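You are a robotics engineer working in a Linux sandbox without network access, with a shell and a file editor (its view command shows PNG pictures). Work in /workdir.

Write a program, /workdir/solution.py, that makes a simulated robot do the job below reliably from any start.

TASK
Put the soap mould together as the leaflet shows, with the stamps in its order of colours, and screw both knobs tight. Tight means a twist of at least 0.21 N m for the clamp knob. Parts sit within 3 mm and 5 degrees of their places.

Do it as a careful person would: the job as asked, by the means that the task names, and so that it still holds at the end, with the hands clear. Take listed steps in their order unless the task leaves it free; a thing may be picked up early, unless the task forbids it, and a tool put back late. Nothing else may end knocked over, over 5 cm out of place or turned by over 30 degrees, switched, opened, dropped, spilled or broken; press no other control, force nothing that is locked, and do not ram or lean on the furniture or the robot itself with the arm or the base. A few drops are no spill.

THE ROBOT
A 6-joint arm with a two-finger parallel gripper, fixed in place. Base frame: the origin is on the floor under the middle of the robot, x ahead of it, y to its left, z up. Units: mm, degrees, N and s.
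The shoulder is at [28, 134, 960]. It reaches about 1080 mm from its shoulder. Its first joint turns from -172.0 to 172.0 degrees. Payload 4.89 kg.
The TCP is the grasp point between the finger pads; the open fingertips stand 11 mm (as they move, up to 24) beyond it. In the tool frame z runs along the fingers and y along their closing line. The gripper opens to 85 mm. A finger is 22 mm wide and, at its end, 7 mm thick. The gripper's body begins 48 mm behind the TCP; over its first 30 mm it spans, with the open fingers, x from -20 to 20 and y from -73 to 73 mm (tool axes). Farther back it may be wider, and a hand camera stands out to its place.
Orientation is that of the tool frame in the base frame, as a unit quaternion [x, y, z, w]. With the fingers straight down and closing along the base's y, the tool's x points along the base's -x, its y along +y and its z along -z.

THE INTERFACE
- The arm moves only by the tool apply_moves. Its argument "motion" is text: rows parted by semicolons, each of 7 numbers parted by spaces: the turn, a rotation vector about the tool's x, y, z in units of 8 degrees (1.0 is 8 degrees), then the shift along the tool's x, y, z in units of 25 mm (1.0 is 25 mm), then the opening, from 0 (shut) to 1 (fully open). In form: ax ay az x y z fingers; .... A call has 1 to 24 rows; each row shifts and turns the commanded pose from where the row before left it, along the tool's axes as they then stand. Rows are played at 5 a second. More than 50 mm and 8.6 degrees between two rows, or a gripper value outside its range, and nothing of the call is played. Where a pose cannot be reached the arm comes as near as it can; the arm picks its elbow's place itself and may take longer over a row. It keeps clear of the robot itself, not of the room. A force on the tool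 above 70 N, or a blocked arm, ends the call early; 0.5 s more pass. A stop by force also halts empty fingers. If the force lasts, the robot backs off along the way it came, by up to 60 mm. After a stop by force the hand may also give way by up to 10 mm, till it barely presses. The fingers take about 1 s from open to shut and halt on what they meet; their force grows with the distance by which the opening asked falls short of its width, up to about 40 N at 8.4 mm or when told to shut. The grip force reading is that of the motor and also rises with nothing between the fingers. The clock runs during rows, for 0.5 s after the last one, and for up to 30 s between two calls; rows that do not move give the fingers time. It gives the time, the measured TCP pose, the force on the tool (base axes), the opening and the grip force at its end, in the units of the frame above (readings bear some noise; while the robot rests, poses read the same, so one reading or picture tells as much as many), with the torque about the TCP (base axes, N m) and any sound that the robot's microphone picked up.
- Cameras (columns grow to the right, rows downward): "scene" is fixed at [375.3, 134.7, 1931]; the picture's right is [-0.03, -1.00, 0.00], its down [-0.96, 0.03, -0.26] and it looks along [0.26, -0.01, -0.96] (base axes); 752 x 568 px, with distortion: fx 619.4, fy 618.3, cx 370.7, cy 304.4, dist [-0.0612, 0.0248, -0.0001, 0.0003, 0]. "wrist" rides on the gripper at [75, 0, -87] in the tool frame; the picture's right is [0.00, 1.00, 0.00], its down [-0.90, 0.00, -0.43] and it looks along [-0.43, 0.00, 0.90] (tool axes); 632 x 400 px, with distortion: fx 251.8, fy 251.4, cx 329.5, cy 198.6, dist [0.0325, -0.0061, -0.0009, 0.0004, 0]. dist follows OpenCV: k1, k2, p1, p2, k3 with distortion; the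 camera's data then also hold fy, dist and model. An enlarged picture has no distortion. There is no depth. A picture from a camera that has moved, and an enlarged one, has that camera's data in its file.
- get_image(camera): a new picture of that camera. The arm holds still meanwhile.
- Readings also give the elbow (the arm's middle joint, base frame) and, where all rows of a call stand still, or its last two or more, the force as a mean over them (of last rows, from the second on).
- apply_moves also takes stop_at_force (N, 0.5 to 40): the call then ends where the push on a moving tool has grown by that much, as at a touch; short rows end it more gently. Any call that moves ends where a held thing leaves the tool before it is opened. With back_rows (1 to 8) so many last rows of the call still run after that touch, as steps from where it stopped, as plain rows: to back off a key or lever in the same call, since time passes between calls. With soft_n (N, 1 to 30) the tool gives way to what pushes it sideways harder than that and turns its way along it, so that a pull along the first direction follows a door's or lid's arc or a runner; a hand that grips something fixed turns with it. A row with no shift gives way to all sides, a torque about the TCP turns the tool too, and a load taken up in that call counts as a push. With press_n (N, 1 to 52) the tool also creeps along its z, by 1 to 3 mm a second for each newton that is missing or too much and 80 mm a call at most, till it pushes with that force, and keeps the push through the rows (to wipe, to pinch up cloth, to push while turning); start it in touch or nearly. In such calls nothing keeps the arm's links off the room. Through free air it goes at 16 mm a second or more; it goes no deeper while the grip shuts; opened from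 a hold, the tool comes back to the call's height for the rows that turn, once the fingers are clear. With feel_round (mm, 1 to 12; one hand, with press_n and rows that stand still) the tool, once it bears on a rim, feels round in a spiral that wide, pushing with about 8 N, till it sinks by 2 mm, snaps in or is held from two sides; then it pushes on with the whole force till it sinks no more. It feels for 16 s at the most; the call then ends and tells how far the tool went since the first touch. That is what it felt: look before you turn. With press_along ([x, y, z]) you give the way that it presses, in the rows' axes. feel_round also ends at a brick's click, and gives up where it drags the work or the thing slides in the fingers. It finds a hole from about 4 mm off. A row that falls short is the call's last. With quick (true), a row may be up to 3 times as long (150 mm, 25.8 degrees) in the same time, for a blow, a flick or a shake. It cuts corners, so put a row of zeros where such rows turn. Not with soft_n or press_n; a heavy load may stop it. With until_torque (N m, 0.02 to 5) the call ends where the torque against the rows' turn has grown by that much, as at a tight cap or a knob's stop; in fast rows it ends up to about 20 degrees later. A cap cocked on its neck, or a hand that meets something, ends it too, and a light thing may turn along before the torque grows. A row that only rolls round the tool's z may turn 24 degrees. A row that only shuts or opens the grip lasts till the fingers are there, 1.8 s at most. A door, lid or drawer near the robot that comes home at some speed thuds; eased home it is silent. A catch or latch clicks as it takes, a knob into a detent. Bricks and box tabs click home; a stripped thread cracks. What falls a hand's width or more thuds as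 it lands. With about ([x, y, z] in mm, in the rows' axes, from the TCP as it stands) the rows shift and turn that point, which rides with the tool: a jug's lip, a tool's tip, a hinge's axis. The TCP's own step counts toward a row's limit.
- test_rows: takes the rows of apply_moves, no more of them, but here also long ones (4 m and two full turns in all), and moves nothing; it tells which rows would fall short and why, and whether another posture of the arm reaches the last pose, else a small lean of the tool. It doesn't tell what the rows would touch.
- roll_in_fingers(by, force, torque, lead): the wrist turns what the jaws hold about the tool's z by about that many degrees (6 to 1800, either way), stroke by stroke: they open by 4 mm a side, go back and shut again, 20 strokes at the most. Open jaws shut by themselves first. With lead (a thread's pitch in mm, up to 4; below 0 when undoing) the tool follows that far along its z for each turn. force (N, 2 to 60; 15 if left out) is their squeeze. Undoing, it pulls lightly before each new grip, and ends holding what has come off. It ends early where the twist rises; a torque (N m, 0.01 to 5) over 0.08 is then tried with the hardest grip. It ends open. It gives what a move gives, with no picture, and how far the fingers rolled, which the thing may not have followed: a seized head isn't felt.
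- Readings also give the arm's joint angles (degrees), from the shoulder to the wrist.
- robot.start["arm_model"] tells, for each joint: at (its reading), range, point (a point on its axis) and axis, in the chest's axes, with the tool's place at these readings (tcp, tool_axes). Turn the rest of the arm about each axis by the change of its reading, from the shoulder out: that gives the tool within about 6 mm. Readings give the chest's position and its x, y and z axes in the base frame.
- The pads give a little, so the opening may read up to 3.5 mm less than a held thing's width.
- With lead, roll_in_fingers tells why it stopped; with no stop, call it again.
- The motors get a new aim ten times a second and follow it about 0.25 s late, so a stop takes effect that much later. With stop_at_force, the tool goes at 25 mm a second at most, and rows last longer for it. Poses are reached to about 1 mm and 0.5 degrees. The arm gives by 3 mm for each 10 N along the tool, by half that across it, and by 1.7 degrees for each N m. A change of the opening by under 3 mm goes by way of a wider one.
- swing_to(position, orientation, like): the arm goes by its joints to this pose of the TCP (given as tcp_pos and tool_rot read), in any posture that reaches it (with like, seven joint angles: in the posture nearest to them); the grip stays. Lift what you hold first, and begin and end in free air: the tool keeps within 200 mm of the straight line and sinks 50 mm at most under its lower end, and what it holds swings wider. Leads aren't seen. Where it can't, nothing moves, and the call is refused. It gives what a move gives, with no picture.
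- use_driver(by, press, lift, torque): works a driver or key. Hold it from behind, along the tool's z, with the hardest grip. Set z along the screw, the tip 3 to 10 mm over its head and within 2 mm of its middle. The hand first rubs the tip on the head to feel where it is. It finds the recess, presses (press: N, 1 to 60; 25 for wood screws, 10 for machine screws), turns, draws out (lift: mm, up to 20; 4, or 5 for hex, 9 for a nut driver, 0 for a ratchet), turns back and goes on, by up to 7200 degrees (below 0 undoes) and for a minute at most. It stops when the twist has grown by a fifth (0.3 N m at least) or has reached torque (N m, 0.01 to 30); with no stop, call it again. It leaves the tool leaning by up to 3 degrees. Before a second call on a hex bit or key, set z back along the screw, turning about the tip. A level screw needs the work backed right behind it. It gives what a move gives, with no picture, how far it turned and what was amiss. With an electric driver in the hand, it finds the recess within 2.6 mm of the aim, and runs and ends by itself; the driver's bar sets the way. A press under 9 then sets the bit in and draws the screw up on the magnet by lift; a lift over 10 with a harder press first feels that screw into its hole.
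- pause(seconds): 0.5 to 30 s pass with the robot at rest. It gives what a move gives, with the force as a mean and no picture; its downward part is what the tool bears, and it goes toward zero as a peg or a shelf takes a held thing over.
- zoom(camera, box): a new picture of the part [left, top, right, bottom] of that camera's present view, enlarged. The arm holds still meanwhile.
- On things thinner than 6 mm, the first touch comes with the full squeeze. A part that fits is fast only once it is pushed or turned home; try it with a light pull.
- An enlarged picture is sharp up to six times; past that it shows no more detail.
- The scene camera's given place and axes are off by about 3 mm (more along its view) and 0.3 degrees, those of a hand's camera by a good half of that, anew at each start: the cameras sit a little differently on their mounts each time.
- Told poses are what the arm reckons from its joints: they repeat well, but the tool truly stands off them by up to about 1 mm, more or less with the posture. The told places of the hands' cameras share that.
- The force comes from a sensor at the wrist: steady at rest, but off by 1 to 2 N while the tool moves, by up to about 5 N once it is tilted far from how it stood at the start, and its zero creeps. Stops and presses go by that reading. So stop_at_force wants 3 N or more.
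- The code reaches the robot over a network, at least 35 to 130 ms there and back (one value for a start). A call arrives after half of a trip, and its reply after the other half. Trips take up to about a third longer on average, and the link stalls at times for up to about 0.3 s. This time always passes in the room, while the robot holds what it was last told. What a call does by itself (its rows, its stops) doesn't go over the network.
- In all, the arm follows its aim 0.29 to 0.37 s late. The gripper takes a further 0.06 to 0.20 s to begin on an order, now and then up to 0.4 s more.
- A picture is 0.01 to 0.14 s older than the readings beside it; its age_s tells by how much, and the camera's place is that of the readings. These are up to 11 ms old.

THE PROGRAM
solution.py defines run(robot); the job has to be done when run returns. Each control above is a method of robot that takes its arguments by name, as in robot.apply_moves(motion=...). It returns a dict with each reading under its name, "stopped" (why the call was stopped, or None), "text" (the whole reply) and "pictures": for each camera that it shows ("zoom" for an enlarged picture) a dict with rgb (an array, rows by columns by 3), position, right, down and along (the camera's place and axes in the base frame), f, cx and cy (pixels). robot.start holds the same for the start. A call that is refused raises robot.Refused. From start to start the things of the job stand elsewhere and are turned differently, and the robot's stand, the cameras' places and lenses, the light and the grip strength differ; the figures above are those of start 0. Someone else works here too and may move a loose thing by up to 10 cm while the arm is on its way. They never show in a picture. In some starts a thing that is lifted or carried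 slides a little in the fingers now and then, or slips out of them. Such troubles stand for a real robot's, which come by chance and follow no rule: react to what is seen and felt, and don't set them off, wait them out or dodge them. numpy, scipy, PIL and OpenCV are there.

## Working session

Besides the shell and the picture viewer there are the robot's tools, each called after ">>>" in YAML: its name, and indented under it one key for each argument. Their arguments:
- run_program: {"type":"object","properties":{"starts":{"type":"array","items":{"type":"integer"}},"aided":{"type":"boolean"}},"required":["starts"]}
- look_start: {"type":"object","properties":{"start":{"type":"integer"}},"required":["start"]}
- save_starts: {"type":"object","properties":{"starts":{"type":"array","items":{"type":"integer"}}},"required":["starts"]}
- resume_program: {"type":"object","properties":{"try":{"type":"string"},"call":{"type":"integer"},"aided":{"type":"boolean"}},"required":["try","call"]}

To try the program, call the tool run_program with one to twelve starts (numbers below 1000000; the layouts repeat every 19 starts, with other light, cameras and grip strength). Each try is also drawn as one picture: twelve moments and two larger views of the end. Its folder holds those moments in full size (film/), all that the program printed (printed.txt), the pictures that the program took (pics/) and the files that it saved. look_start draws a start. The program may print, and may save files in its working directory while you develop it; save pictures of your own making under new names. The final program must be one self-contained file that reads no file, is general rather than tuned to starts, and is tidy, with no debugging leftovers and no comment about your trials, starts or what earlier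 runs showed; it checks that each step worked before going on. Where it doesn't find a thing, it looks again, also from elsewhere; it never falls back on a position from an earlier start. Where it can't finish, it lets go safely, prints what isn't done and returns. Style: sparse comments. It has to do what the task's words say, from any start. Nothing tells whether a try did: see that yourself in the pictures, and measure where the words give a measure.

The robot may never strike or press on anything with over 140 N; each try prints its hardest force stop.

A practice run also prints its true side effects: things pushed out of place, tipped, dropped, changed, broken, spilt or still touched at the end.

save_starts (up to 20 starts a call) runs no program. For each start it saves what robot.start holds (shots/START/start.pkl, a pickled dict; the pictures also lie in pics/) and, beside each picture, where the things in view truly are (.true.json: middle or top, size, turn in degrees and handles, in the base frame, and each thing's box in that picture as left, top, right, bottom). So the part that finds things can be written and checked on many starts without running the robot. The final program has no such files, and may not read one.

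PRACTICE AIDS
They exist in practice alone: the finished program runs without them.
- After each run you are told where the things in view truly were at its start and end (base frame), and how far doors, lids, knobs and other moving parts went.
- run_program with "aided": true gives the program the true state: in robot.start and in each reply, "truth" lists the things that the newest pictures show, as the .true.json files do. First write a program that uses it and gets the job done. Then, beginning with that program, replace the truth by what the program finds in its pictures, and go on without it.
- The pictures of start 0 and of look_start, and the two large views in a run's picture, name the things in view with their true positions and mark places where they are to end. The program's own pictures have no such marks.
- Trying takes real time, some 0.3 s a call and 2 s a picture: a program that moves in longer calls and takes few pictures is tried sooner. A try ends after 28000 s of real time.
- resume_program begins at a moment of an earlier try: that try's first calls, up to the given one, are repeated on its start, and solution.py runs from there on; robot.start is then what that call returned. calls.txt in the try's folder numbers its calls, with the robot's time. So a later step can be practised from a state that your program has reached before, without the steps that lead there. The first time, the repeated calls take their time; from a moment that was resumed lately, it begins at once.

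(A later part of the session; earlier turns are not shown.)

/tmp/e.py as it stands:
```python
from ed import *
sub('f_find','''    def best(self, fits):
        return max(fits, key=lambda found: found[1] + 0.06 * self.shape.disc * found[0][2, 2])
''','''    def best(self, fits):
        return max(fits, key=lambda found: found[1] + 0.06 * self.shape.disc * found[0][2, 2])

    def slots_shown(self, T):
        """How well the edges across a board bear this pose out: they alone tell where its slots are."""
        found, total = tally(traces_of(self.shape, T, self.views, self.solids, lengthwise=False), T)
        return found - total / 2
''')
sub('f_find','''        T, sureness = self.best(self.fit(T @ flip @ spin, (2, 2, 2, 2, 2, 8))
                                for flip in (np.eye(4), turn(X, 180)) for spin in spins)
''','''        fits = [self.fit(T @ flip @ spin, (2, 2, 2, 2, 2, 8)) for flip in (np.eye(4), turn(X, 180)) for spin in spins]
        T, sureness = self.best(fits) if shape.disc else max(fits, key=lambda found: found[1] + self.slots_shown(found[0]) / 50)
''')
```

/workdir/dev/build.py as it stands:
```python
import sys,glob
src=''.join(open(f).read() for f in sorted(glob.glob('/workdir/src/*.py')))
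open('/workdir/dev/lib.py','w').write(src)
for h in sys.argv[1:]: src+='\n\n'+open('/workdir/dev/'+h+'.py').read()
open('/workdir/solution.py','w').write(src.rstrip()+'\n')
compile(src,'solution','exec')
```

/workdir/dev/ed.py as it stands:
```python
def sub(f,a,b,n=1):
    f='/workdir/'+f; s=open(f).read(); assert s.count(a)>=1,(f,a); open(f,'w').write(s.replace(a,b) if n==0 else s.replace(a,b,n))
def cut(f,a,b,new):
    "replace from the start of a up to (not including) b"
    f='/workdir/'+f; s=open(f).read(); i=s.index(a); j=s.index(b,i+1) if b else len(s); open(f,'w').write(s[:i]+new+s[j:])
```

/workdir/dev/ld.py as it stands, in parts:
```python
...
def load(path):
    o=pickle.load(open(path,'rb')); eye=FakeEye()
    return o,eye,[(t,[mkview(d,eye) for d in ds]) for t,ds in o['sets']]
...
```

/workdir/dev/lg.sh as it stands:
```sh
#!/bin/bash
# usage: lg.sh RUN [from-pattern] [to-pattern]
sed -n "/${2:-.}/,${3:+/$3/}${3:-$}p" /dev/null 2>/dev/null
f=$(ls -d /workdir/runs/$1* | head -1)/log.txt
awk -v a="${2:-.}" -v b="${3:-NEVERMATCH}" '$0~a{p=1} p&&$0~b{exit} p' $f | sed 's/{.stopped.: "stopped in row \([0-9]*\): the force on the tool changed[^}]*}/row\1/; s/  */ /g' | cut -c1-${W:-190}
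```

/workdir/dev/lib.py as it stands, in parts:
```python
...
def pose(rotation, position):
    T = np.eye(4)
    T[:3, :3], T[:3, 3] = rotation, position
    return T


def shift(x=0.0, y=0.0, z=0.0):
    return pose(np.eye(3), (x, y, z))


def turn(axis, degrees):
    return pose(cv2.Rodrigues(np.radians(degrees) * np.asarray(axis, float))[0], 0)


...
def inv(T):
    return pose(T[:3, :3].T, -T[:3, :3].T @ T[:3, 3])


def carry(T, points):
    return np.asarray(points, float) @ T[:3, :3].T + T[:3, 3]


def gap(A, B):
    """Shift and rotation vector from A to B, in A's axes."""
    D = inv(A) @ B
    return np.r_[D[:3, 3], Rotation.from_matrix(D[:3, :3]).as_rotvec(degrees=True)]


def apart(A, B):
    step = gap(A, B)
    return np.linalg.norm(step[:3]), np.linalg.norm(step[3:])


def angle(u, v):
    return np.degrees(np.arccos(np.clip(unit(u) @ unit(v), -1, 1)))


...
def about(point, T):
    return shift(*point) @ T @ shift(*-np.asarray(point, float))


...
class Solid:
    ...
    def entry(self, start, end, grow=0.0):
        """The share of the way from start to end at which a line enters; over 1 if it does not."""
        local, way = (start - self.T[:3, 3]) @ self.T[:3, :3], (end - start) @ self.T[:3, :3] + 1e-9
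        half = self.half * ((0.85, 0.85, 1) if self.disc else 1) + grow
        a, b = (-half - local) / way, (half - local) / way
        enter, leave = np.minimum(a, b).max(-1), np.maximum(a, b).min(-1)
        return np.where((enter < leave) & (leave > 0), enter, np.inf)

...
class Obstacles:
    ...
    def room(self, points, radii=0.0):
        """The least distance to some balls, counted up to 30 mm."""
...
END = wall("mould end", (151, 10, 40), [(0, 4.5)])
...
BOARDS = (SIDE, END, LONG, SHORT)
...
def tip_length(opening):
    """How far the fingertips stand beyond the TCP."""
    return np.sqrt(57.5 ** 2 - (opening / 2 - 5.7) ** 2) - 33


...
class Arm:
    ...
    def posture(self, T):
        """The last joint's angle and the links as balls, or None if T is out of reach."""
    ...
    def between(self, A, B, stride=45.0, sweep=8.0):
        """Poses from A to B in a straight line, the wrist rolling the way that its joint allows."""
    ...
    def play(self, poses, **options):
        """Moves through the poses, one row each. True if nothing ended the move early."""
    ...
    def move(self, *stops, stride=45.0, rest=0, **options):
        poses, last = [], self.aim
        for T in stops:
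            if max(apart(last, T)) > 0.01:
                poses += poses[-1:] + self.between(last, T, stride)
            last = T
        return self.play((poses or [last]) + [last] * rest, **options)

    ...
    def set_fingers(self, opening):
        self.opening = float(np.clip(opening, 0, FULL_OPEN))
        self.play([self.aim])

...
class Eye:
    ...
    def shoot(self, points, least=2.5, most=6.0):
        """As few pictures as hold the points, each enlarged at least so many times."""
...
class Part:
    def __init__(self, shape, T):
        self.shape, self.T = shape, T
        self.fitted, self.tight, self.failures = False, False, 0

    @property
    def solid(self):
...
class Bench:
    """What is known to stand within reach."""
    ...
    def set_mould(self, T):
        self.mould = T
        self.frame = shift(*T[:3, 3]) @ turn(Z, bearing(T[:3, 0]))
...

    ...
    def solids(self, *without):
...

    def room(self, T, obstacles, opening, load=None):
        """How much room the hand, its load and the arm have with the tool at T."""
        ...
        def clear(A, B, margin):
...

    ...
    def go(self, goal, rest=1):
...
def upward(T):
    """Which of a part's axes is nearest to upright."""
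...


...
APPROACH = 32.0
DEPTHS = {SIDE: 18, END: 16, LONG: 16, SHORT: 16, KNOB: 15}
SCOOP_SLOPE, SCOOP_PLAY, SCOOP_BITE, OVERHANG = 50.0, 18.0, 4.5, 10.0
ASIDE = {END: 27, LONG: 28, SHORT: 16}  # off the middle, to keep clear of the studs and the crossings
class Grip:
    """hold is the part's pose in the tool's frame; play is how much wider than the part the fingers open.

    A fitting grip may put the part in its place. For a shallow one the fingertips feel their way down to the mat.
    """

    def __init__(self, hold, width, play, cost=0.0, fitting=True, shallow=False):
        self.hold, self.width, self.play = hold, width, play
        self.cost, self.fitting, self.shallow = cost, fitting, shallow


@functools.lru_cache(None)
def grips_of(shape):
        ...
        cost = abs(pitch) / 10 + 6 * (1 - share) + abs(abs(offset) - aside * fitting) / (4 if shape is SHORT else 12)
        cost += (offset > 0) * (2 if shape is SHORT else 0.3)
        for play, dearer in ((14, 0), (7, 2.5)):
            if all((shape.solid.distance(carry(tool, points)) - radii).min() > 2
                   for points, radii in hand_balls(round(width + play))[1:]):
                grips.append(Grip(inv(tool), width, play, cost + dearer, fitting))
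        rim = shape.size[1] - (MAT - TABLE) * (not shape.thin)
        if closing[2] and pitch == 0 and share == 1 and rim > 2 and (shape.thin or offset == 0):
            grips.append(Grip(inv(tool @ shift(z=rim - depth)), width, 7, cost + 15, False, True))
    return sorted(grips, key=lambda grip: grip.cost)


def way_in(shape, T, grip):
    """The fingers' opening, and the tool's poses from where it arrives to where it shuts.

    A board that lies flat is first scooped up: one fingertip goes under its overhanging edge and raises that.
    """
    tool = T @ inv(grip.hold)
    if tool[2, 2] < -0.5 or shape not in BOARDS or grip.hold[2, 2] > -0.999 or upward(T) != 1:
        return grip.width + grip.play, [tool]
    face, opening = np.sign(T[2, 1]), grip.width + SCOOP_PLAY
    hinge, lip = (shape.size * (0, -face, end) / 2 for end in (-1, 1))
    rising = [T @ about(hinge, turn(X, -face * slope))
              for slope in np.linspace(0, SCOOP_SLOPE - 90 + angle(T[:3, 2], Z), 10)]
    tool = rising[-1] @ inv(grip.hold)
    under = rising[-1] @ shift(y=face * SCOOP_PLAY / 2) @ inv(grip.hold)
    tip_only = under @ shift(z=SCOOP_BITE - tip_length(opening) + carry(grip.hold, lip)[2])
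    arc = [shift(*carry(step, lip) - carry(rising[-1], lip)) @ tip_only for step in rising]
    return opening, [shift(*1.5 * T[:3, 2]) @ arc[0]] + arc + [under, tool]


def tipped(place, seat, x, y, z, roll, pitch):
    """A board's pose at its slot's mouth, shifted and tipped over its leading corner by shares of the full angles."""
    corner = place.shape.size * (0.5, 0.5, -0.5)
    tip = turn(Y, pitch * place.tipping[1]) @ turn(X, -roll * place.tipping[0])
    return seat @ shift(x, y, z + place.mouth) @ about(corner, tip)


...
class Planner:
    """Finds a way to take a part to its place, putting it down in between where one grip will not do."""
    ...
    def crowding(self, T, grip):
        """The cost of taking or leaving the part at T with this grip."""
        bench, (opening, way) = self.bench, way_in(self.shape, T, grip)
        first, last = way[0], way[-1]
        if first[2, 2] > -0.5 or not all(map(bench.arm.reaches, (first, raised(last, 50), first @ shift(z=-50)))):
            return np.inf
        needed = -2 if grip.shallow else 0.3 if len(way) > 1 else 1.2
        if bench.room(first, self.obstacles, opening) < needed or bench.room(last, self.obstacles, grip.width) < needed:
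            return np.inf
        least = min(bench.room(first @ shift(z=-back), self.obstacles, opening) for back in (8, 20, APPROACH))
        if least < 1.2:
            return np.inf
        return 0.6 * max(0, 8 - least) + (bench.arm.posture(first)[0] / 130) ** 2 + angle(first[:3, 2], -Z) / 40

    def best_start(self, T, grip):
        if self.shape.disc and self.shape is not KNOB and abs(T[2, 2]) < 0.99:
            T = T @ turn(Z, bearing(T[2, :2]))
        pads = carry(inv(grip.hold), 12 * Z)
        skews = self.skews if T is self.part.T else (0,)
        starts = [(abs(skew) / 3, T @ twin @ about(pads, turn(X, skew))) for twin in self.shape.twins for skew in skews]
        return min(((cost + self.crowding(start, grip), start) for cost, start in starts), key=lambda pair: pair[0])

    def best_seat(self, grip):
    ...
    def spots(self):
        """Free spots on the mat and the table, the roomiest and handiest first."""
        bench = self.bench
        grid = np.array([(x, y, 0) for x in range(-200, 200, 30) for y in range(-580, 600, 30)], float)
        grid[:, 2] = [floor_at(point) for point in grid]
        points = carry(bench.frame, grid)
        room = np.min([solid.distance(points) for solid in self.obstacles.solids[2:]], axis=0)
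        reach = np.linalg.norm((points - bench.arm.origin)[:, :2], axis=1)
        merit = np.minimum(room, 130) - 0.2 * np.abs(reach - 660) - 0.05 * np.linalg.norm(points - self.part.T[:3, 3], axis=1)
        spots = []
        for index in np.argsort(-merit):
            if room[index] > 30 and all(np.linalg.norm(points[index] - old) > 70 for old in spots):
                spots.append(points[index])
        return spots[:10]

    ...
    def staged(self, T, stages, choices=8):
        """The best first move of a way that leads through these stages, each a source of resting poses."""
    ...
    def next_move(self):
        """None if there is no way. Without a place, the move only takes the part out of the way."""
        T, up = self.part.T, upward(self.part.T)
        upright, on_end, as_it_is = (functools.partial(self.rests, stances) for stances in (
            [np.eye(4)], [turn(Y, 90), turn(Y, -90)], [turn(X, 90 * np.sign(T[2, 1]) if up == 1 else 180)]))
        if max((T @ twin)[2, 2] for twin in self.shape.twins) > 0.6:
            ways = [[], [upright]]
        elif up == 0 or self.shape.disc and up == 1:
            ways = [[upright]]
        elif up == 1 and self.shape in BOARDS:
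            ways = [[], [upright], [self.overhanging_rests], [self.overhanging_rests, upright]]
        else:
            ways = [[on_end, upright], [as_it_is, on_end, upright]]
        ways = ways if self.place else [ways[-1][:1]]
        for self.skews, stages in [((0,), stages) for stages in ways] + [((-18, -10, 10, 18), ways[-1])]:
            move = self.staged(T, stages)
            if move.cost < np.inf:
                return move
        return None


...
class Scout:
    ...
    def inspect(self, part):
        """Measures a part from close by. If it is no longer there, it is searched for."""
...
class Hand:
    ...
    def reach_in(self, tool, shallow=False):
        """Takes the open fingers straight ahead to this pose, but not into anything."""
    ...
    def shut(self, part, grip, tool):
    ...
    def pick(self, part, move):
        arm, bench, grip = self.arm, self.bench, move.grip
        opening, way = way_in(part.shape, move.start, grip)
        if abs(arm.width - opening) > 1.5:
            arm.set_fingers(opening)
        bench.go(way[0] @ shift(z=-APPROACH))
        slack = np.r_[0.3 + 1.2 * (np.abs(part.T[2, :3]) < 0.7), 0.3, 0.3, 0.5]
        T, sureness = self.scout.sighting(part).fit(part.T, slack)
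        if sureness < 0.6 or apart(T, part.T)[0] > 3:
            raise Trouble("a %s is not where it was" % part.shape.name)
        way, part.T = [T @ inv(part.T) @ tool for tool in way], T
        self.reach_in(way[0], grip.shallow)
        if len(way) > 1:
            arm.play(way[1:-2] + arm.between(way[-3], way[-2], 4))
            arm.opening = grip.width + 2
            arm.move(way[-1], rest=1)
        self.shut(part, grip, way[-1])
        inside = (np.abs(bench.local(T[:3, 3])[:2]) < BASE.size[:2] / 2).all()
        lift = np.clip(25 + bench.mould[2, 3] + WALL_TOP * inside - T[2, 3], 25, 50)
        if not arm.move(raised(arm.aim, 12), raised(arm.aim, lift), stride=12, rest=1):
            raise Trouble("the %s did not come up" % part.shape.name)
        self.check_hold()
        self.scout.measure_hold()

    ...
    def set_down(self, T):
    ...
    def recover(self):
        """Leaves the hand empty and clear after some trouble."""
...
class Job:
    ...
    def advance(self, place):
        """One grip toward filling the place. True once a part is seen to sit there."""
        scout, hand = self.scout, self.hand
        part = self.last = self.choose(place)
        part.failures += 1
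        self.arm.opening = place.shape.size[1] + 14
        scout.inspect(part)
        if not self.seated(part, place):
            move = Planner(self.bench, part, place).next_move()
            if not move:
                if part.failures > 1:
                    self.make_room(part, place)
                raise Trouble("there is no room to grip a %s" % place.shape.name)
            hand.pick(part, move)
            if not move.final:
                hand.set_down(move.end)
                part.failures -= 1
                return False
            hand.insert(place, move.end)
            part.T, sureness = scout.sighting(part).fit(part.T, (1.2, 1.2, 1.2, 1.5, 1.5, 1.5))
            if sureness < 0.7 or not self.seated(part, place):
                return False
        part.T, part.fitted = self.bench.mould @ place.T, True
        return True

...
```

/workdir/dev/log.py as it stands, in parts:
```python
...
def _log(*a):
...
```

```bash
cd /workdir; sed -i "s#f='/workdir/'+f;#f='/workdir/'+(f if '.' in f else 'src/'+f+'.py');#" dev/ed.py; ./py /tmp/e.py; python dev/build.py; cat dev/t15.py; cat > /tmp/r.py <<'E'
from ld import *
import pickle
class A(Arm):
    def __init__(s): s.origin=np.array([60,0,960.])
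d=pickle.load(open('/workdir/runs/025_start81/state19.pkl','rb'))
arm=A(); arm.origin=d['origin']; b=Bench(arm); b.set_mould(d['mould']); ob=Obstacles(b.solids())
print(arm.origin,b.frame[:3,3])
for slope in (0,12,25,35):
  for cam in (1,-1):
    row=[]
    for y in range(-550,560,50):
        f=np.array([np.cos(np.radians(slope)),0,-np.sin(np.radians(slope))]); x=cam*Y
        T=b.frame@pose(np.array([x,np.cross(f,x),f]).T,np.array([-277,y,-20])-20*f)
        p=arm.posture(T); row.append('  -  ' if p is None else '%4d'%p[0]+('*' if b.room(T@shift(z=-40),ob,28)>3 else ' '))
    print(slope,cam,''.join(row))
E
./py /tmp/r.py; grep -h "^.\{12\}cal" runs/022*/log.txt | cut -c1-60 | awk 'NR%2'
```

```text
from t11 import *
for st,k in (('022_start62/state09',9),('022_start62/state09',10),('022_start60/state10',10),('022_start60/state11',11)):
    b,pl=bench_of('runs/%s.pkl'%st); pl=places(list(HUES)*2)[k]
    for p in [p for p in b.parts if p.shape is pl.shape and not p.fitted and upward(p.T)!=2]: print(st,pl.shape.name,L(b,p.T)); chain(b,p,pl)
for st in ('022_start71/state13','022_start71/state12','022_start74/state08'):
  for face in (90,-90):
    b,pl=bench_of('runs/%s.pkl'%st); p=[p for p in b.parts if p.shape is pl.shape and not p.fitted][0]; print(st,pl.shape.name)
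    p.T=b.frame@shift(-170,-140,MAT+pl.shape.size[1]/2)@turn(Z,80)@turn(X,face); chain(b,p,pl)
[ 60.    0.  960.1] [714.91 175.1  765.7 ]
0 1   -    -    -    -    -    -    -    -    -    -    -    -    -    90*  90*  90*  90*  90   90   -    -    -    -  
0 -1   -    -    -    -    -    -    -    -    -    -    -    -    -   -90* -90* -90* -90* -90  -90   -    -    -    -  
12 1   -    -    -    -    -    -    -    -    -    -    -    -    -    99* 102* 105* 107* 109* 111* 113  115   -    -  
12 -1   -    -    -    -    -    -    -    -    -    -    -    -    -   -80* -77* -74* -72* -70* -68* -66  -64   -    -  
25 1   -    -    -    -    -    -    -    -    -    -    -    -   102  107* 112* 116* 120* 123* 127* 129* 132* 134* 137*
25 -1   -    -    -    -    -    -    -    -    -    -    -    -   -77  -72* -67* -63* -59* -56* -52* -50* -47* -45* -42*
35 1    7*   8*  10   -    -    -    -    -    -    -    -    -   105* 111* 117* 121* 126* 129* 133* 136* 138* 141* 143*
35 -1 -172 -171 -169   -    -    -    -    -    -    -    -    -   -74* -68* -62* -58* -53* -50* -46* -43* -41* -38* -36*
  24   18.5 cal [715.  275.7 765.8] [0.05, 0.04, -0.0] -0.05
  24   19.7 cal [765.4 175.  766.8] [-0.05, 0.03, 0.0] 0.09 
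  24   20.7 cal [714.6 274.8 764.5] [-0.02, 0.12, 0.0] -0.04
  24   18.5 cal [715.5 174.9 767.1] [-0.03, -0.02, -0.0] 0.1
  24   18.3 cal [615.  324.9 766.2] [-0.09, 0.08, 0.0] -0.11
  24   18.1 cal [665.3 175.3 765.7] [0.03, 0.11, -0.0] 0.07 
  24   18.2 cal [665.1 174.8 766. ] [-0.08, 0.1, 0.0] 0.06 [
  24   18.6 cal [816.1 224.6 767.3] [0.02, -0.0, 0.0] -0.15 
  24   18.1 cal [665.3 224.8 766.6] [0.05, 0.07, -0.0] -0.06
  24   17.8 cal [665.1 274.8 767.5] [-0.03, 0.06, 0.0] 0.28 
  24   19.5 cal [814.7 225.  765.7] [-0.03, 0.17, 0.0] 0.02 
  24   18.8 cal [764.6 175.3 765.7] [0.0, 0.14, -0.0] 0.18 [
```

```bash
cd /workdir; cat > dev/x2.py <<'E'
def _snap(job, pts, name):
    v = job.scout.eye.shoot(pts, 1)[0]; cv2.imwrite(name + '.png', v.rgb[..., ::-1])
def _fill3(job, place):
    bench, hand, arm = job.bench, job.hand, job.arm
    part = [p for p in bench.parts if p.shape is END and not p.fitted][0]
    for n, (slope, bite, off, squeeze) in enumerate(((50, 4.5, 0, None), (45, 5, 0, 1.0), (45, 5, 0, 3.0))):
        try:
            arm.opening = 24
            job.scout.inspect(part)
            pl = Planner(bench, part, place); move = pl.staged(part.T, [pl.overhanging_rests], 1)
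            hand.pick(part, move); hand.set_down(move.end); job.scout.inspect(part)
            pl = Planner(bench, part, place)
            grips = [g for g in grips_of(END) if g.hold[2, 2] < -0.999 and abs(abs(inv(g.hold)[0, 3]) - off) < 1 and g.play == 14]
            grip = min(grips, key=lambda g: g.cost + pl.best_start(part.T, g)[0])
            cost, T = pl.best_start(part.T, grip)
            _log('VARIANT', slope, bite, off, cost, squeeze)
            face = np.sign(T[2, 1]); hinge, lip = (END.size * (0, -face, end) / 2 for end in (-1, 1))
            slopes = np.linspace(0, slope, 10)
            rising = [T @ about(hinge, turn(X, -face * s)) for s in slopes]
            R = (rising[-1] @ inv(grip.hold))[:3, :3]; f = R[:, 2]; nrm = R[:, 1] * np.sign(R[2, 1])
            def at(i, g): return pose(R, carry(rising[i], lip) + g / 2 * nrm - (tip_length(g) - bite) * f)
            arm.set_fingers(28); bench.go(shift(*1.5 * T[:3, 2]) @ at(0, 28) @ shift(z=-APPROACH))
            hand.reach_in(shift(*1.5 * T[:3, 2]) @ at(0, 28))
            pts = carry(T, [(x, 0, z) for x in (-50, 30) for z in (-25, 25)] + [(0, 35 * face, 0)])
            _snap(job, pts, 'v%d_0' % n)
            for i in range(10):
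                rest = np.radians(slope - slopes[i])
                g = 28 if squeeze is None else (10 + bite * np.sin(rest)) / np.cos(rest) - squeeze
                arm.opening = g
                arm.play([at(i, g)] * 2)
                _log('  step', i, 'g %.1f' % g, 'w', arm.width, arm.reply['gripper_force'], arm.force, gap(at(i, g), arm.T))
                if i in (0, 2, 5, 9): _snap(job, pts, 'v%d_%d' % (n, i + 1))
            arm.opening = 28
            arm.play([at(9, 28)] * 3 + [at(i, 28) for i in range(9, -1, -1)] + [at(0, 28) @ shift(z=-40)] * 2)
        except Trouble as t:
            hand.recover()
Job.fill = _fill3
E
python dev/build.py log r x2
```

```text
(no output)
```

>>> resume_program:
  try: "025_start81"
  call: 237

```text
start 81: the program ran to its end; ended at 538 s after 155 calls; force stops 0; side effects: none; picture: runs/027_start81/film.png
truly, at the start (base frame, mm): mould side middle [452.0, 220.0, 746.0], turned -90.0 degrees; mould end middle [655.0, 390.0, 769.0], turned 0.0 degrees; clamp bar middle [715.0, -175.0, 759.0], turned -90.0 degrees; mould side middle [515.0, 175.0, 771.0], turned -90.0 degrees; mould end middle [682.0, 681.0, 745.0], turned 29.0 degrees; clamp bar middle [715.0, -241.0, 759.0], turned -90.0 degrees; long divider middle [655.0, 477.0, 769.0], turned 0.0 degrees; short divider middle [655.0, 516.0, 769.0], turned 0.0 degrees; short divider middle [655.0, 555.0, 769.0], turned 0.0 degrees; short divider middle [655.0, 594.0, 769.0], turned 0.0 degrees; flower stamp middle [656.0, -332.0, 746.0], turned -71.0 degrees; star stamp middle [586.0, 45.0, 755.0], turned 174.0 degrees; ring stamp middle [730.0, -375.0, 746.0], turned -26.0 degrees; pearl stamp middle [584.0, 125.0, 755.0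], turned -105.0 degrees; ring stamp middle [958.0, -65.0, 746.0], turned 42.0 degrees; pearl stamp middle [457.0, -2.0, 746.0], turned 52.0 degrees
truly, at the end (base frame, mm): mould side middle [637.0, 175.0, 784.0], turned -90.0 degrees; mould end middle [716.0, 298.0, 787.0], turned -180.0 degrees; clamp bar middle [715.0, -175.0, 759.0], turned -90.0 degrees; mould side middle [794.0, 175.0, 784.0], turned 90.0 degrees; mould end middle [499.0, 295.0, 754.0], turned 90.0 degrees; clamp bar middle [715.0, -241.0, 759.0], turned -90.0 degrees; long divider middle [655.0, 477.0, 769.0], turned 0.0 degrees; short divider middle [655.0, 516.0, 769.0], turned 0.0 degrees; short divider middle [655.0, 555.0, 769.0], turned 0.0 degrees; short divider middle [655.0, 594.0, 769.0], turned 0.0 degrees; flower stamp middle [656.0, -332.0, 746.0], turned -71.0 degrees; star stamp middle [586.0, 45.0, 755.0], turned 174.0 degrees; ring stamp middle [730.0, -375.0, 746.0], turned -26.0 degrees; pearl stamp middle [584.0, 125.0, 755.0], turned -105.0 degrees; ring stamp middle [958.0, -65.0, 746.0], turned 42.0 degrees; pearl stamp middle [457.0, -2.0, 746.0], turned 52.0 degrees
The mould is together and both knobs are tight.
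```

```bash
cd /workdir; dev/lg.sh 027 | grep -v "hold#\|plan"; cat > /tmp/s.py <<'E'
import sys,glob,cv2,numpy as np
fs=sorted(glob.glob(sys.argv[1]),key=lambda f:(f.split('/')[-1].split('_')[0],int(f.split('_')[-1][:-4])))
ims=[cv2.resize(cv2.imread(f),(379,240),interpolation=cv2.INTER_AREA) for f in fs]; c=int(sys.argv[2])
while len(ims)%c: ims.append(ims[0]*0)
cv2.imwrite('/workdir/v/s.png',np.vstack([np.hstack(ims[i:i+c]) for i in range(0,len(ims),c)]))
E
python /tmp/s.py "$(ls -d runs/027*)/v*_*.png" 5
```

```text
 4 334.7 inspect#0 mould end [-33.6 505.5 -22.3 -90.2 -0.1 28.5] [-0.1 0.3 0.3] 0.92
 8 339.1 pick#1 [ 0.3 -0.2 0.2 0. 0. -0. ] 0.95
 23 359.2 apply_moves row8 F [0.3, 0.3, 0.7] w 40.0 26.6 z 774.2
 29 368.8 inspect#4 mould end [-227.4 119.8 -12.7 -89.7 0.1 90.1] [-0.2 -0.5 -0. ] 0.97
 29 368.8 VARIANT 50 4.5 0 1.6834398682326341 None
 36 379.9 step 0 g 28.0 w 28.5 0.1 [-0.1 0.5 0.6] [ 0. 0.3 0.3 -0.1 0.1 0.1]
 38 381.1 step 1 g 28.0 w 28.5 0.4 [-0.3 -0.1 -0.1] [ 0. 0.4 0.1 -0.1 0.1 0.1]
 39 382.3 step 2 g 28.0 w 28.5 0.1 [0. 0. 0.2] [-0.1 -0.2 0.7 -0.1 0.1 0.1]
 41 383.5 step 3 g 28.0 w 28.5 0.1 [0.4 0.2 0. ] [ 0.3 0.4 0.3 -0.1 0.1 0.1]
 42 384.7 step 4 g 28.0 w 28.5 0.0 [ 0. -0.6 0.2] [ 0.2 -0.2 0.5 -0.1 0.1 0.1]
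 43 385.9 step 5 g 28.0 w 28.5 0.0 [-0.1 0.1 0.4] [ 0.1 0.2 0.8 -0.1 0.1 0.1]
 45 387.1 step 6 g 28.0 w 28.5 0.1 [-0.3 0.1 0.4] [-0.3 0.1 1. -0.1 0.1 0.1]
 46 388.3 step 7 g 28.0 w 28.5 0.0 [-0.7 0.5 -0.1] [ 0.1 -0.1 0.6 -0.1 0.1 0.1]
 47 389.4 step 8 g 28.0 w 28.5 0.0 [-0.2 -0.1 0.1] [-0.1 0. 0.4 -0.1 0.1 0.1]
 48 390.6 step 9 g 28.0 w 28.5 0.1 [0.1 0.2 0.5] [-0.6 -0.2 0.3 -0.1 0.1 0.1]
 54 400.0 inspect#5 mould end [-223.4 120. -12.6 -89.8 0.1 89.8] [ 0.2 -0.1 -3.9] 0.97
 58 404.8 pick#6 [-0.2 0.2 0.1 -0. -0. -0.2] 0.94
 74 423.7 apply_moves row8 F [0.3, 0.1, 0.0] w 40.0 26.1 z 772.6
 80 434.2 inspect#9 mould end [-227.8 120.5 -12.7 -89.8 -0. 89.8] [ 0.2 -0.2 -0.4] 0.98
 80 434.2 VARIANT 45 5 0 1.7280230376965198 1.0
 87 445.4 step 0 g 18.1 w 18.2 0.6 [0.2 0.6 1. ] [ 0.1 -0. -0.4 -0.1 0. -0.2]
 89 447.4 step 1 g 16.2 w 16.3 0.6 [ 0.4 -0.2 -0.1] [ 0.2 0.1 0.3 -0.2 0. -0.1]
 90 449.2 step 2 g 14.7 w 14.4 0.1 [-0.1 0.3 0.7] [ 0.3 -0.2 0.3 -0.1 -0.1 -0.1]
 92 451.2 step 3 g 13.4 w 13.4 0.0 [0.5 0.5 0.2] [ 0.2 0.4 0.3 -0.1 -0.1 -0.1]
 93 453.0 step 4 g 12.4 w 12.5 0.2 [ 0. -0.2 0.6] [-0.3 0.2 -0.4 -0.2 0. -0.1]
 94 454.2 step 5 g 11.5 w 12.5 0.0 [-0.2 0.5 0.3] [ 0.3 0.6 -0.4 -0.1 -0. 0. ]
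 96 456.1 step 6 g 10.7 w 10.2 0.0 [-0.5 0.1 0.1] [ 0.1 0.3 0.5 -0.3 0.1 -0.1]
 97 457.3 step 7 g 10.0 w 10.2 0.0 [-0.4 0.2 0.1] [-0.1 0.1 -0.2 -0.3 0.1 -0.1]
 98 458.5 step 8 g 9.5 w 10.2 0.1 [0. 0. 0.8] [ 0.2 0.2 0.4 -0.1 0. -0.2]
 99 460.3 step 9 g 9.0 w 9.0 0.1 [-0.1 0. 0.2] [-0.1 0.5 -0.2 -0.1 0. -0.2]
 105 470.0 inspect#10 mould end [-223. 120.5 -12.9 -89.8 0. 89.9] [ 0. 0.2 -4.8] 0.97
 109 474.7 pick#11 [-0.3 0.1 0.1 -0. -0. -0.3] 0.94
 133 506.8 inspect#14 mould end [-227. 120.6 -12.9 -89.8 -0.1 89.9] [ 0.5 -0.3 -0.3] 0.98
 133 506.8 VARIANT 45 5 0 1.8606056466424634 3.0
 140 518.1 step 0 g 16.1 w 17.3 2.4 [2.1 0.4 4.7] [-0.4 -1.7 -0.1 0.1 0.2 0. ]
 142 519.3 step 1 g 14.2 w 15.4 2.6 [-0.3 0.2 0.9] [-0.1 0.4 0.3 -0.2 -0.1 0.3]
 143 520.5 step 2 g 12.7 w 13.4 3.6 [0.1 0.2 0.4] [-0.1 0.1 0.1 -0.1 -0.1 0.2]
 145 521.7 step 3 g 11.4 w 12.8 5.5 [-0.6 0.6 0.6] [ 0.5 0.2 0.8 -0.1 -0.1 0.2]
 146 522.9 step 4 g 10.4 w 12.2 2.5 [-0.1 0.3 0.1] [-0.2 0.3 0.7 -0.1 -0. 0.2]
 147 524.9 step 5 g 9.5 w 11.2 5.5 [-0.3 0.4 0.6] [-0.5 -0.5 0.2 -0. -0.1 0.3]
 149 526.1 step 6 g 8.7 w 10.9 7.1 [-0.2 0.5 0.2] [ 0. 0.5 0.5 -0. -0.1 0.3]
 150 527.3 step 7 g 8.0 w 10.2 6.1 [-0.6 -0.2 -0.1] [-0.2 -0.3 0.6 -0. -0.1 0.3]
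 151 528.4 step 8 g 7.5 w 10.2 9.8 [-0.5 0.2 -0.1] [ 0. 0.6 0.9 -0. -0.1 0.3]
 152 529.6 step 9 g 7.0 w 10.2 10.5 [-0.4 0.4 0.2] [ 0.3 -0.1 0.6 -0. -0.1 0.3]
```

View /workdir/v/s.png

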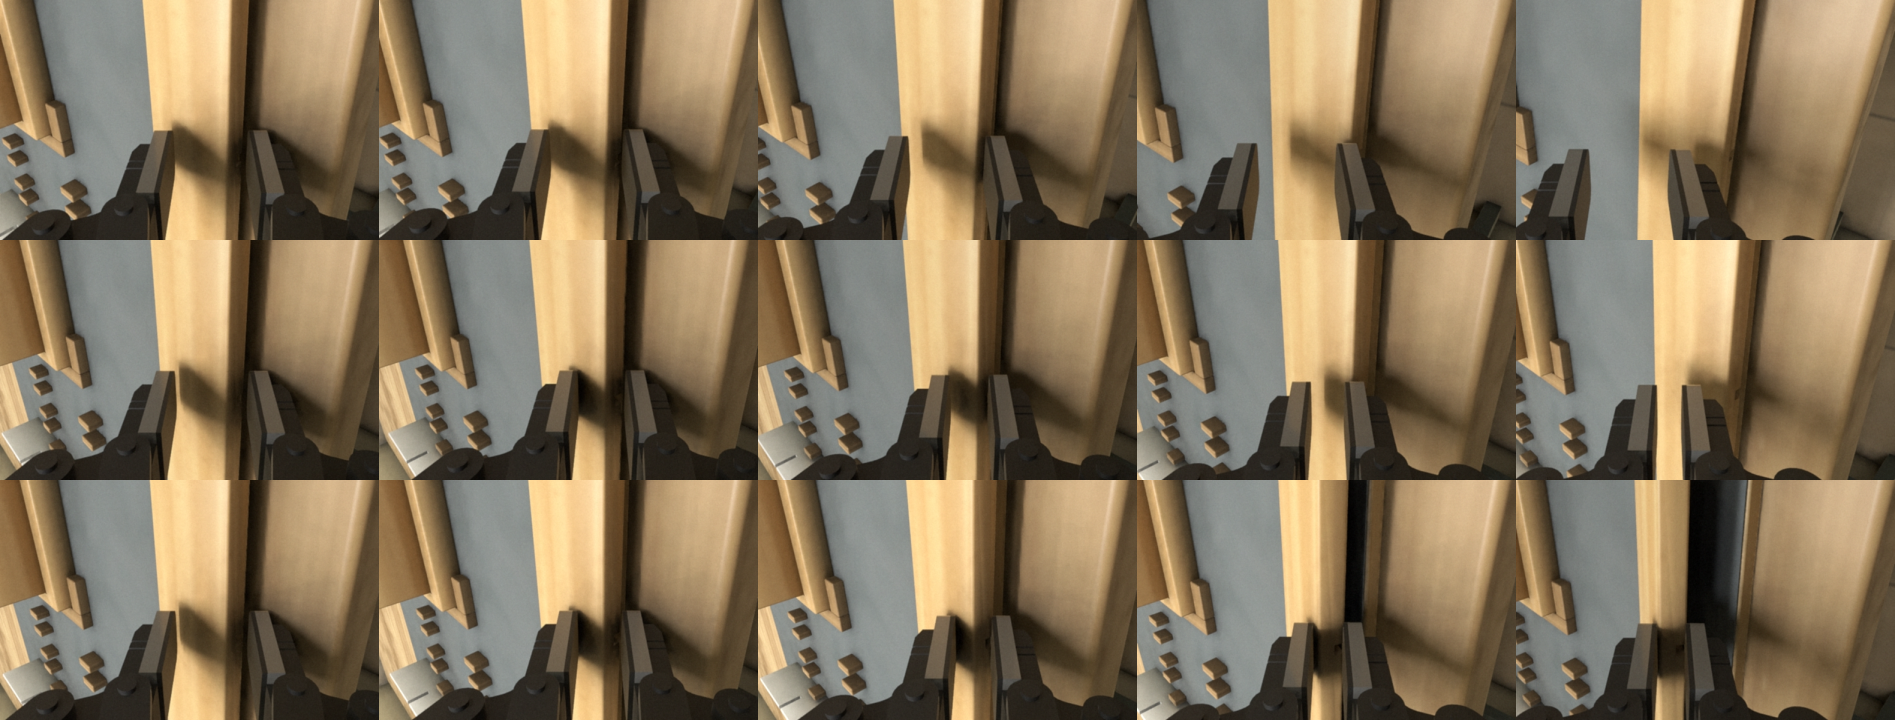

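```bash
cd /workdir
cat > /tmp/e.py <<'E'
from ed import *
sub('g_plan','SCOOP_SLOPE, SCOOP_PLAY, SCOOP_BITE, OVERHANG = 50.0, 18.0, 4.5, 10.0','SCOOP_SLOPE, SCOOP_BITE, SCOOP_SQUEEZE, OVERHANG = 45.0, 5.5, 3.0, 10.0')
sub('g_plan','''the fingertips feel their way down to the mat.
    """

    def __init__(self, hold, width, play, cost=0.0, fitting=True, shallow=False):
        self.hold, self.width, self.play = hold, width, play
        self.cost, self.fitting, self.shallow = cost, fitting, shallow
''','''the fingertips feel their way down to the mat.
    A scooping one raises a board that lies flat.
    """

    def __init__(self, hold, width, play, cost=0.0, fitting=True, shallow=False, scooping=False):
        self.hold, self.width, self.play, self.cost = hold, width, play, cost
        self.fitting, self.shallow, self.scooping = fitting, shallow, scooping
''')
sub('g_plan','''            grips.append(Grip(inv(tool @ shift(z=rim - depth)), width, 7, cost + 15, False, True))
''','''            grips.append(Grip(inv(tool @ shift(z=rim - depth)), width, 7, cost + 15, fitting=False, shallow=True))
        if shape in BOARDS and entry[2] < 0 and pitch == 0 and share == 1 and abs(offset) < 30:
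            hold = inv(tool @ shift(z=SCOOP_BITE - depth))
            grips.append(Grip(hold, width, 14, 20 + abs(offset) / 4, fitting=False, scooping=True))
''')
cut('g_plan','def way_in','def tipped','''def way_in(shape, T, grip):
    """The tool's poses and the fingers' openings, from where it arrives to where it shuts.

    To scoop, the slanted fingertips pinch the board's overhanging edge and raise it till it lies along them.
    """
    if not grip.scooping or upward(T) != 1:
        return [(T @ inv(grip.hold), grip.width + grip.play)]
    face = np.sign(T[2, 1])
    hinge, lip = (shape.size * (0, -face, end) / 2 for end in (-1, 1))
    wedges = np.linspace(SCOOP_SLOPE - 90 + angle(T[:3, 2], Z), 0, 10)
    rising = [T @ about(hinge, turn(X, face * (wedge - wedges[0]))) for wedge in wedges]
    axes = (rising[-1] @ inv(grip.hold))[:3, :3]

    def step(board, opening):
        tip = np.array([-grip.hold[0, 3], np.sign(axes[2, 1]) * opening / 2, SCOOP_BITE - tip_length(opening)])
        return pose(axes, carry(board, lip) + axes @ tip), opening

    spans = (grip.width + SCOOP_BITE * np.sin(np.radians(wedges))) / np.cos(np.radians(wedges))
    return ([step(T @ shift(z=1.5), spans[0] + 9), step(T, spans[0] + 9)]
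            + [step(board, span - SCOOP_SQUEEZE) for board, span in zip(rising, spans)])


''')
sub('g_plan','''        bench, (opening, way) = self.bench, way_in(self.shape, T, grip)
        first, last = way[0], way[-1]
''','''        bench, way = self.bench, way_in(self.shape, T, grip)
        (first, opening), (last, _) = way[0], way[-1]
''')
sub('g_plan','needed = -2 if grip.shallow else 0.3 if len(way) > 1 else 1.2','needed = -2 if grip.shallow else -1.2 if len(way) > 1 else 1.2')
sub('g_plan','ways = [[], [upright], [self.overhanging_rests], [self.overhanging_rests, upright]]','ways = [[upright], [self.overhanging_rests, upright]]')
sub('h_job','''        opening, way = way_in(part.shape, move.start, grip)
        if abs(arm.width - opening) > 1.5:
            arm.set_fingers(opening)
        bench.go(way[0] @ shift(z=-APPROACH))
''','''        way = way_in(part.shape, move.start, grip)
        tool, opening = way[0]
        if abs(arm.width - opening) > 1.5:
            arm.set_fingers(opening)
        bench.go(tool @ shift(z=-APPROACH))
''')
sub('h_job','''        way, part.T = [T @ inv(part.T) @ tool for tool in way], T
        self.reach_in(way[0], grip.shallow)
        if len(way) > 1:
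            arm.play(way[1:-2] + arm.between(way[-3], way[-2], 4))
            arm.opening = grip.width + 2
            arm.move(way[-1], rest=1)
        self.shut(part, grip, way[-1])
''','''        mend, part.T = T @ inv(part.T), T
        self.reach_in(mend @ tool, grip.shallow)
        for tool, arm.opening in way[1:]:
            arm.play([mend @ tool] * 2)
        self.shut(part, grip, mend @ tool)
''')
E
./py /tmp/e.py; python dev/build.py; cat dev/t11.py | head -40; time ./py dev/t15.py; grep -c "left the fingers" runs/022*/printed.txt
```

```text
from ld import *
SH={s.name:s for s in KIT}
def bench_of(path):
    d=pickle.load(open(path,'rb')); arm=Arm.__new__(Arm); arm.origin=d['origin']; arm.opening=arm.width=48
    b=Bench(arm); b.leaflet=Solid(*d['leaflet']); b.set_mould(d['mould'])
    for n,T,f,t in d['parts']: p=Part(SH[n],T); p.fitted=f; b.parts.append(p)
    return b,places(d['order'])[d['done']]
def L(b,T): T=inv(b.frame)@T; return p6(T).round()
def chain(b,p,pl):
    for k in range(6):
        t=time.time(); m=Planner(b,p,pl).next_move()
        if not m: print('  NONE',round(time.time()-t)); return
        print('  ','F' if m.final else 'stage','c%.1f'%m.cost,'hold',m.grip.hold[:3,3].round(),'play',m.grip.play,'sh',m.grip.shallow,'tool',L(b,m.start@inv(m.grip.hold))[3:],'->',L(b,m.end@inv(m.grip.hold))[3:],'part',L(b,m.end),round(time.time()-t),'s')
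        p.T=m.end
        if m.final: return
if __name__=='__main__':
  for st in ('021_start49/state13','021_start49/state15','021_start49/state12','021_start46/state14'):
    b,pl=bench_of('runs/%s.pkl'%st); p=[p for p in b.parts if p.shape is pl.shape and not p.fitted][0]; print(st,pl.shape.name); chain(b,p,pl)
    p.T=b.frame@shift(-170,240,MAT+2)@turn(Z,20)@turn(X,90); print(' flat'); chain(b,p,pl)
022_start62/state09 mould side [-263.   45.  -21.  -90.   -0.  -90.]
   stage c39.4 hold [ 0.  0. 25.] play 7 sh True tool [180.  -0. -90.] -> [180.   0. -90.] part [-225.  340.  -12.  -90.    0.   90.] 2 s
   stage c23.9 hold [ 0.  0. 41.] play 14 sh False tool [-90.   0. -90.] -> [180.   0. -90.] part [-200.   80.    4.    0.    0.   90.] 0 s
   F c0.9 hold [ 0.  0. 29.] play 14 sh False tool [180.   0. -90.] -> [-180.   -0.   90.] part [-78.  -0.  18.  -0.   0. -90.] 0 s
022_start62/state09 mould end [-33. 505. -21. -90.   0.  29.]
   stage c34.3 hold [ 3.  0. 21.] play 14 sh False tool [-180.   14. -151.] -> [180.  14. -90.] part [-228.  340.  -13.  -90.    0.   90.] 5 s
   stage c25.6 hold [ 0.  0. 39.] play 14 sh False tool [-90.   0. -90.] -> [180.   0.  45.] part [ -50. -550.   -7.    0.    0. -135.] 1 s
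   F c1.7 hold [27.  0. 28.] play 14 sh False tool [ 180.    0. -135.] -> [180.  -0. 180.] part [  0. 123.  20.  -0.  -0. 180.] 0 s
022_start60/state10 mould end [-48. 480. -21.  90.   0.  -4.]
   stage c35.9 hold [45.  0. 19.] play 7 sh False tool [180.   0.  -4.] -> [180.   0. -90.] part [-228.   -0.  -13.   90.    0.  -90.] 4 s
   stage c25.5 hold [ 0.  0. 39.] play 14 sh False tool [90.  0. 90.] -> [180.   0. -90.] part [ -50. -280.    2.    0.    0.   90.] 1 s
   F c1.5 hold [27.  0. 28.] play 14 sh False tool [-180.    0.   90.] -> [-180.   -0.  180.] part [  0. 123.  20.   0.  -0. 180.] 0 s
022_start60/state11 mould end [-48. 480. -21.  90.   0.  -4.]
   stage c35.4 hold [45.  0. 19.] play 7 sh False tool [180.   0.  -4.] -> [180.   0. -90.] part [-228.   -0.  -13.   90.    0.  -90.] 4 s
   stage c24.5 hold [ 0.  0. 39.] play 14 sh False tool [90.  0. 90.] -> [-180.    0. -180.] part [ -50. -280.    2.    0.    0.    0.] 1 s
   F c1.2 hold [27.  0. 28.] play 14 sh False tool [-180.    0. -180.] -> [-180.   -0.  180.] part [   0. -123.   20.   -0.    0.   -0.] 0 s
022_start71/state13 short divider
   stage c41.7 hold [ 0.  0. 21.] play 7 sh True tool [180.   0.  80.] -> [180.   0. -90.] part [-228.  240.  -16.   90.    0.  -90.] 4 s
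   stage c25.9 hold [ 0.  0. 39.] play 14 sh False tool [-90.   0. -90.] -> [180.   0. 180.] part [-60. 302.   2.   0.   0.   0.] 1 s
   F c3.0 hold [16.  0. 28.] play 14 sh False tool [180.   0. 180.] -> [180.   0. 180.] part [-0. -0. 20.  0. -0. -0.] 0 s
022_start71/state13 short divider
   stage c41.6 hold [ 0.  0. 21.] play 7 sh True tool [ 180.    0. -100.] -> [180.   0. -90.] part [-228.  240.  -16.   90.    0.  -90.] 4 s
   stage c25.9 hold [ 0.  0. 39.] play 14 sh False tool [-90.   0. -90.] -> [180.   0. 180.] part [-60. 302.   2.   0.   0.   0.] 1 s
   F c3.0 hold [16.  0. 28.] play 14 sh False tool [180.   0. 180.] -> [180.   0. 180.] part [-0. -0. 20.  0. -0. -0.] 0 s
022_start71/state12 long divider
   stage c39.0 hold [ 0.  0. 21.] play 7 sh True tool [180.   0.  80.] -> [180.   0. -90.] part [-228.  240.  -16.   90.    0.  -90.] 2 s
   stage c23.3 hold [ 0.  0. 39.] play 14 sh False tool [-90.   0. -90.] -> [180.   0. 180.] part [-60. 302.   2.   0.   0.   0.] 0 s
   F c0.4 hold [28.  0. 28.] play 14 sh False tool [180.   0. 180.] -> [-180.    0.  -90.] part [-0. -0. 20. -0. -0. 90.] 0 s
022_start71/state12 long divider
   stage c38.9 hold [ 0.  0. 21.] play 7 sh True tool [ 180.    0. -100.] -> [180.   0. -90.] part [-228.  240.  -16.   90.    0.  -90.] 2 s
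   stage c23.3 hold [ 0.  0. 39.] play 14 sh False tool [-90.   0. -90.] -> [180.   0. 180.] part [-60. 302.   2.   0.   0.   0.] 0 s
   F c0.4 hold [28.  0. 28.] play 14 sh False tool [180.   0. 180.] -> [-180.    0.  -90.] part [-0. -0. 20. -0. -0. 90.] 0 s
022_start74/state08 mould side
   stage c32.8 hold [32.  0. 28.] play 14 sh False tool [180. -14.  80.] -> [180. -14. -90.] part [-226. -340.  -12.   90.   -0.  -90.] 1 s
  NONE 1
022_start74/state08 mould side
   stage c32.2 hold [32.  0. 28.] play 14 sh False tool [180. -14.  80.] -> [180. -14. -90.] part [-226.  340.  -12.  -90.   -0.   90.] 1 s
  NONE 1
runs/022_start59/printed.txt:0
runs/022_start60/printed.txt:0
runs/022_start61/printed.txt:0
runs/022_start62/printed.txt:0
runs/022_start63/printed.txt:0
runs/022_start69/printed.txt:0
runs/022_start70/printed.txt:0
runs/022_start71/printed.txt:0
runs/022_start72/printed.txt:0
runs/022_start73/printed.txt:0
runs/022_start74/printed.txt:0
runs/022_start75/printed.txt:0
real	0m35.663s
user	0m35.479s
sys	0m0.088s
```

```bash
cd /workdir; cat > /tmp/e.py <<'E'
from ed import *
sub('g_plan','SCOOP_SLOPE, SCOOP_BITE, SCOOP_SQUEEZE, OVERHANG = 45.0, 5.5, 3.0, 10.0','SCOOP_BITE, SCOOP_SQUEEZE, OVERHANG = 5.5, 3.0, 10.0')
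sub('g_plan','    A scooping one raises a board that lies flat.','    A scooping one raises a board that lies flat to the slope given as scoop.')
sub('g_plan','shallow=False, scooping=False):','shallow=False, scoop=0):')
sub('g_plan','self.shallow, self.scooping = fitting, shallow, scooping','self.shallow, self.scoop = fitting, shallow, scoop')
sub('g_plan','''        if shape in BOARDS and entry[2] < 0 and pitch == 0 and share == 1 and abs(offset) < 30:
''','''        if shape in BOARDS and entry[2] < 0 and pitch == 0 and share == 1 and abs(offset) < 40:
''')
sub('g_plan','''            grips.append(Grip(hold, width, 14, 20 + abs(offset) / 4, fitting=False, scooping=True))
''','''            grips += [Grip(hold, width, 14, (slope + abs(offset) / 2) / 2, fitting=False, scoop=slope) for slope in (45, 52)]
''')
sub('g_plan','if not grip.scooping or','if not grip.scoop or')
sub('g_plan','np.linspace(SCOOP_SLOPE - 90','np.linspace(grip.scoop - 90')
sub('g_plan','return spots[:10]','return spots[:30]')
E
./py /tmp/e.py; python dev/build.py; time ./py dev/t15.py | cut -c1-200 | grep -v divider | awk 'NR<=12 || NR>=28'
```

```text
022_start62/state09 mould side [-263.   45.  -21.  -90.   -0.  -90.]
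   stage c32.9 hold [18.  0. 41.] play 14 sh False tool [-90.  -0. -90.] -> [180.   0. -90.] part [-200.   80.    4.    0.    0.   90.] 1 s
   F c0.9 hold [ 0.  0. 29.] play 14 sh False tool [180.   0. -90.] -> [-180.   -0.   90.] part [-78.  -0.  18.  -0.   0. -90.] 0 s
022_start62/state09 mould end [-33. 505. -21. -90.   0.  29.]
   stage c36.8 hold [ 3.  0. 21.] play 14 sh False tool [-180.   14. -151.] -> [180.  14. -90.] part [-228.  340.  -13.  -90.    0.   90.] 7 s
   stage c28.1 hold [ 0.  0. 39.] play 14 sh False tool [-90.   0. -90.] -> [180.   0.  45.] part [ -50. -550.   -7.    0.    0. -135.] 1 s
   F c1.7 hold [27.  0. 28.] play 14 sh False tool [ 180.    0. -135.] -> [180.  -0. 180.] part [  0. 123.  20.  -0.  -0. 180.] 0 s
022_start60/state10 mould end [-48. 480. -21.  90.   0.  -4.]
   stage c38.4 hold [45.  0. 19.] play 7 sh False tool [180.   0.  -4.] -> [180.   0. -90.] part [-228.   -0.  -13.   90.    0.  -90.] 10 s
   stage c28.0 hold [ 0.  0. 39.] play 14 sh False tool [90.  0. 90.] -> [180.   0. -90.] part [ -50. -280.    2.    0.    0.   90.] 0 s
   F c1.5 hold [27.  0. 28.] play 14 sh False tool [-180.    0.   90.] -> [-180.   -0.  180.] part [  0. 123.  20.   0.  -0. 180.] 0 s
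022_start60/state11 mould end [-48. 480. -21.  90.   0.  -4.]
022_start74/state08 mould side
   stage c35.3 hold [32.  0. 28.] play 14 sh False tool [180. -14.  80.] -> [180. -14. -90.] part [-226. -340.  -12.   90.   -0.  -90.] 1 s
   stage c26.4 hold [ 0.  0. 41.] play 14 sh False tool [90.  0. 90.] -> [180.   0.  90.] part [-170. -190.    4.    0.    0.  -90.] 1 s
   F c0.8 hold [ 0.  0. 29.] play 14 sh False tool [180.   0.  90.] -> [180.  -0. -90.] part [78.  0. 17.  0.  0. 90.] 0 s
022_start74/state08 mould side
   stage c34.7 hold [32.  0. 28.] play 14 sh False tool [180. -14.  80.] -> [180. -14. -90.] part [-226.  340.  -12.  -90.   -0.   90.] 1 s
   stage c26.4 hold [ 0.  0. 41.] play 14 sh False tool [-90.   0. -90.] -> [180.   0.  90.] part [-170. -190.    4.    0.    0.  -90.] 1 s
   F c0.8 hold [ 0.  0. 29.] play 14 sh False tool [180.   0.  90.] -> [180.  -0. -90.] part [78.  0. 17.  0.  0. 90.] 0 s
real	0m49.389s
user	0m49.300s
sys	0m0.077s
```

```bash
cd /workdir; cat > /tmp/e.py <<'E'
from ed import *
sub('e_bench','''        self.fitted, self.tight, self.failures = False, False, 0
''','''        self.fitted, self.tight, self.failures = False, False, 0
        self.missed = []  # tool poses in which it could not be taken
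''')
sub('g_plan','''        return min(((cost + self.crowding(start, grip), start) for cost, start in starts), key=lambda pair: pair[0])
''','''        found = [(cost + self.crowding(start, grip), start) for cost, start in starts
                 if sum(max(apart(start @ inv(grip.hold), tool)) < 10 for tool in self.part.missed) < 2]
        return min(found + [(np.inf, None)], key=lambda pair: pair[0])
''')
sub('h_job','''            if not move:
                if part.failures > 1:
''','''            if not move:
                part.missed.clear()
                if part.failures > 1:
''')
sub('h_job','''            hand.pick(part, move)
            if not move.final:
''','''            part.missed.append(move.start @ inv(move.grip.hold))
            hand.pick(part, move)
            part.missed.clear()
            if not move.final:
''')
E
./py /tmp/e.py; echo "ONLY=[8,9,10,11]" > dev/r.py; python dev/build.py log r
```

```text
(no output)
```

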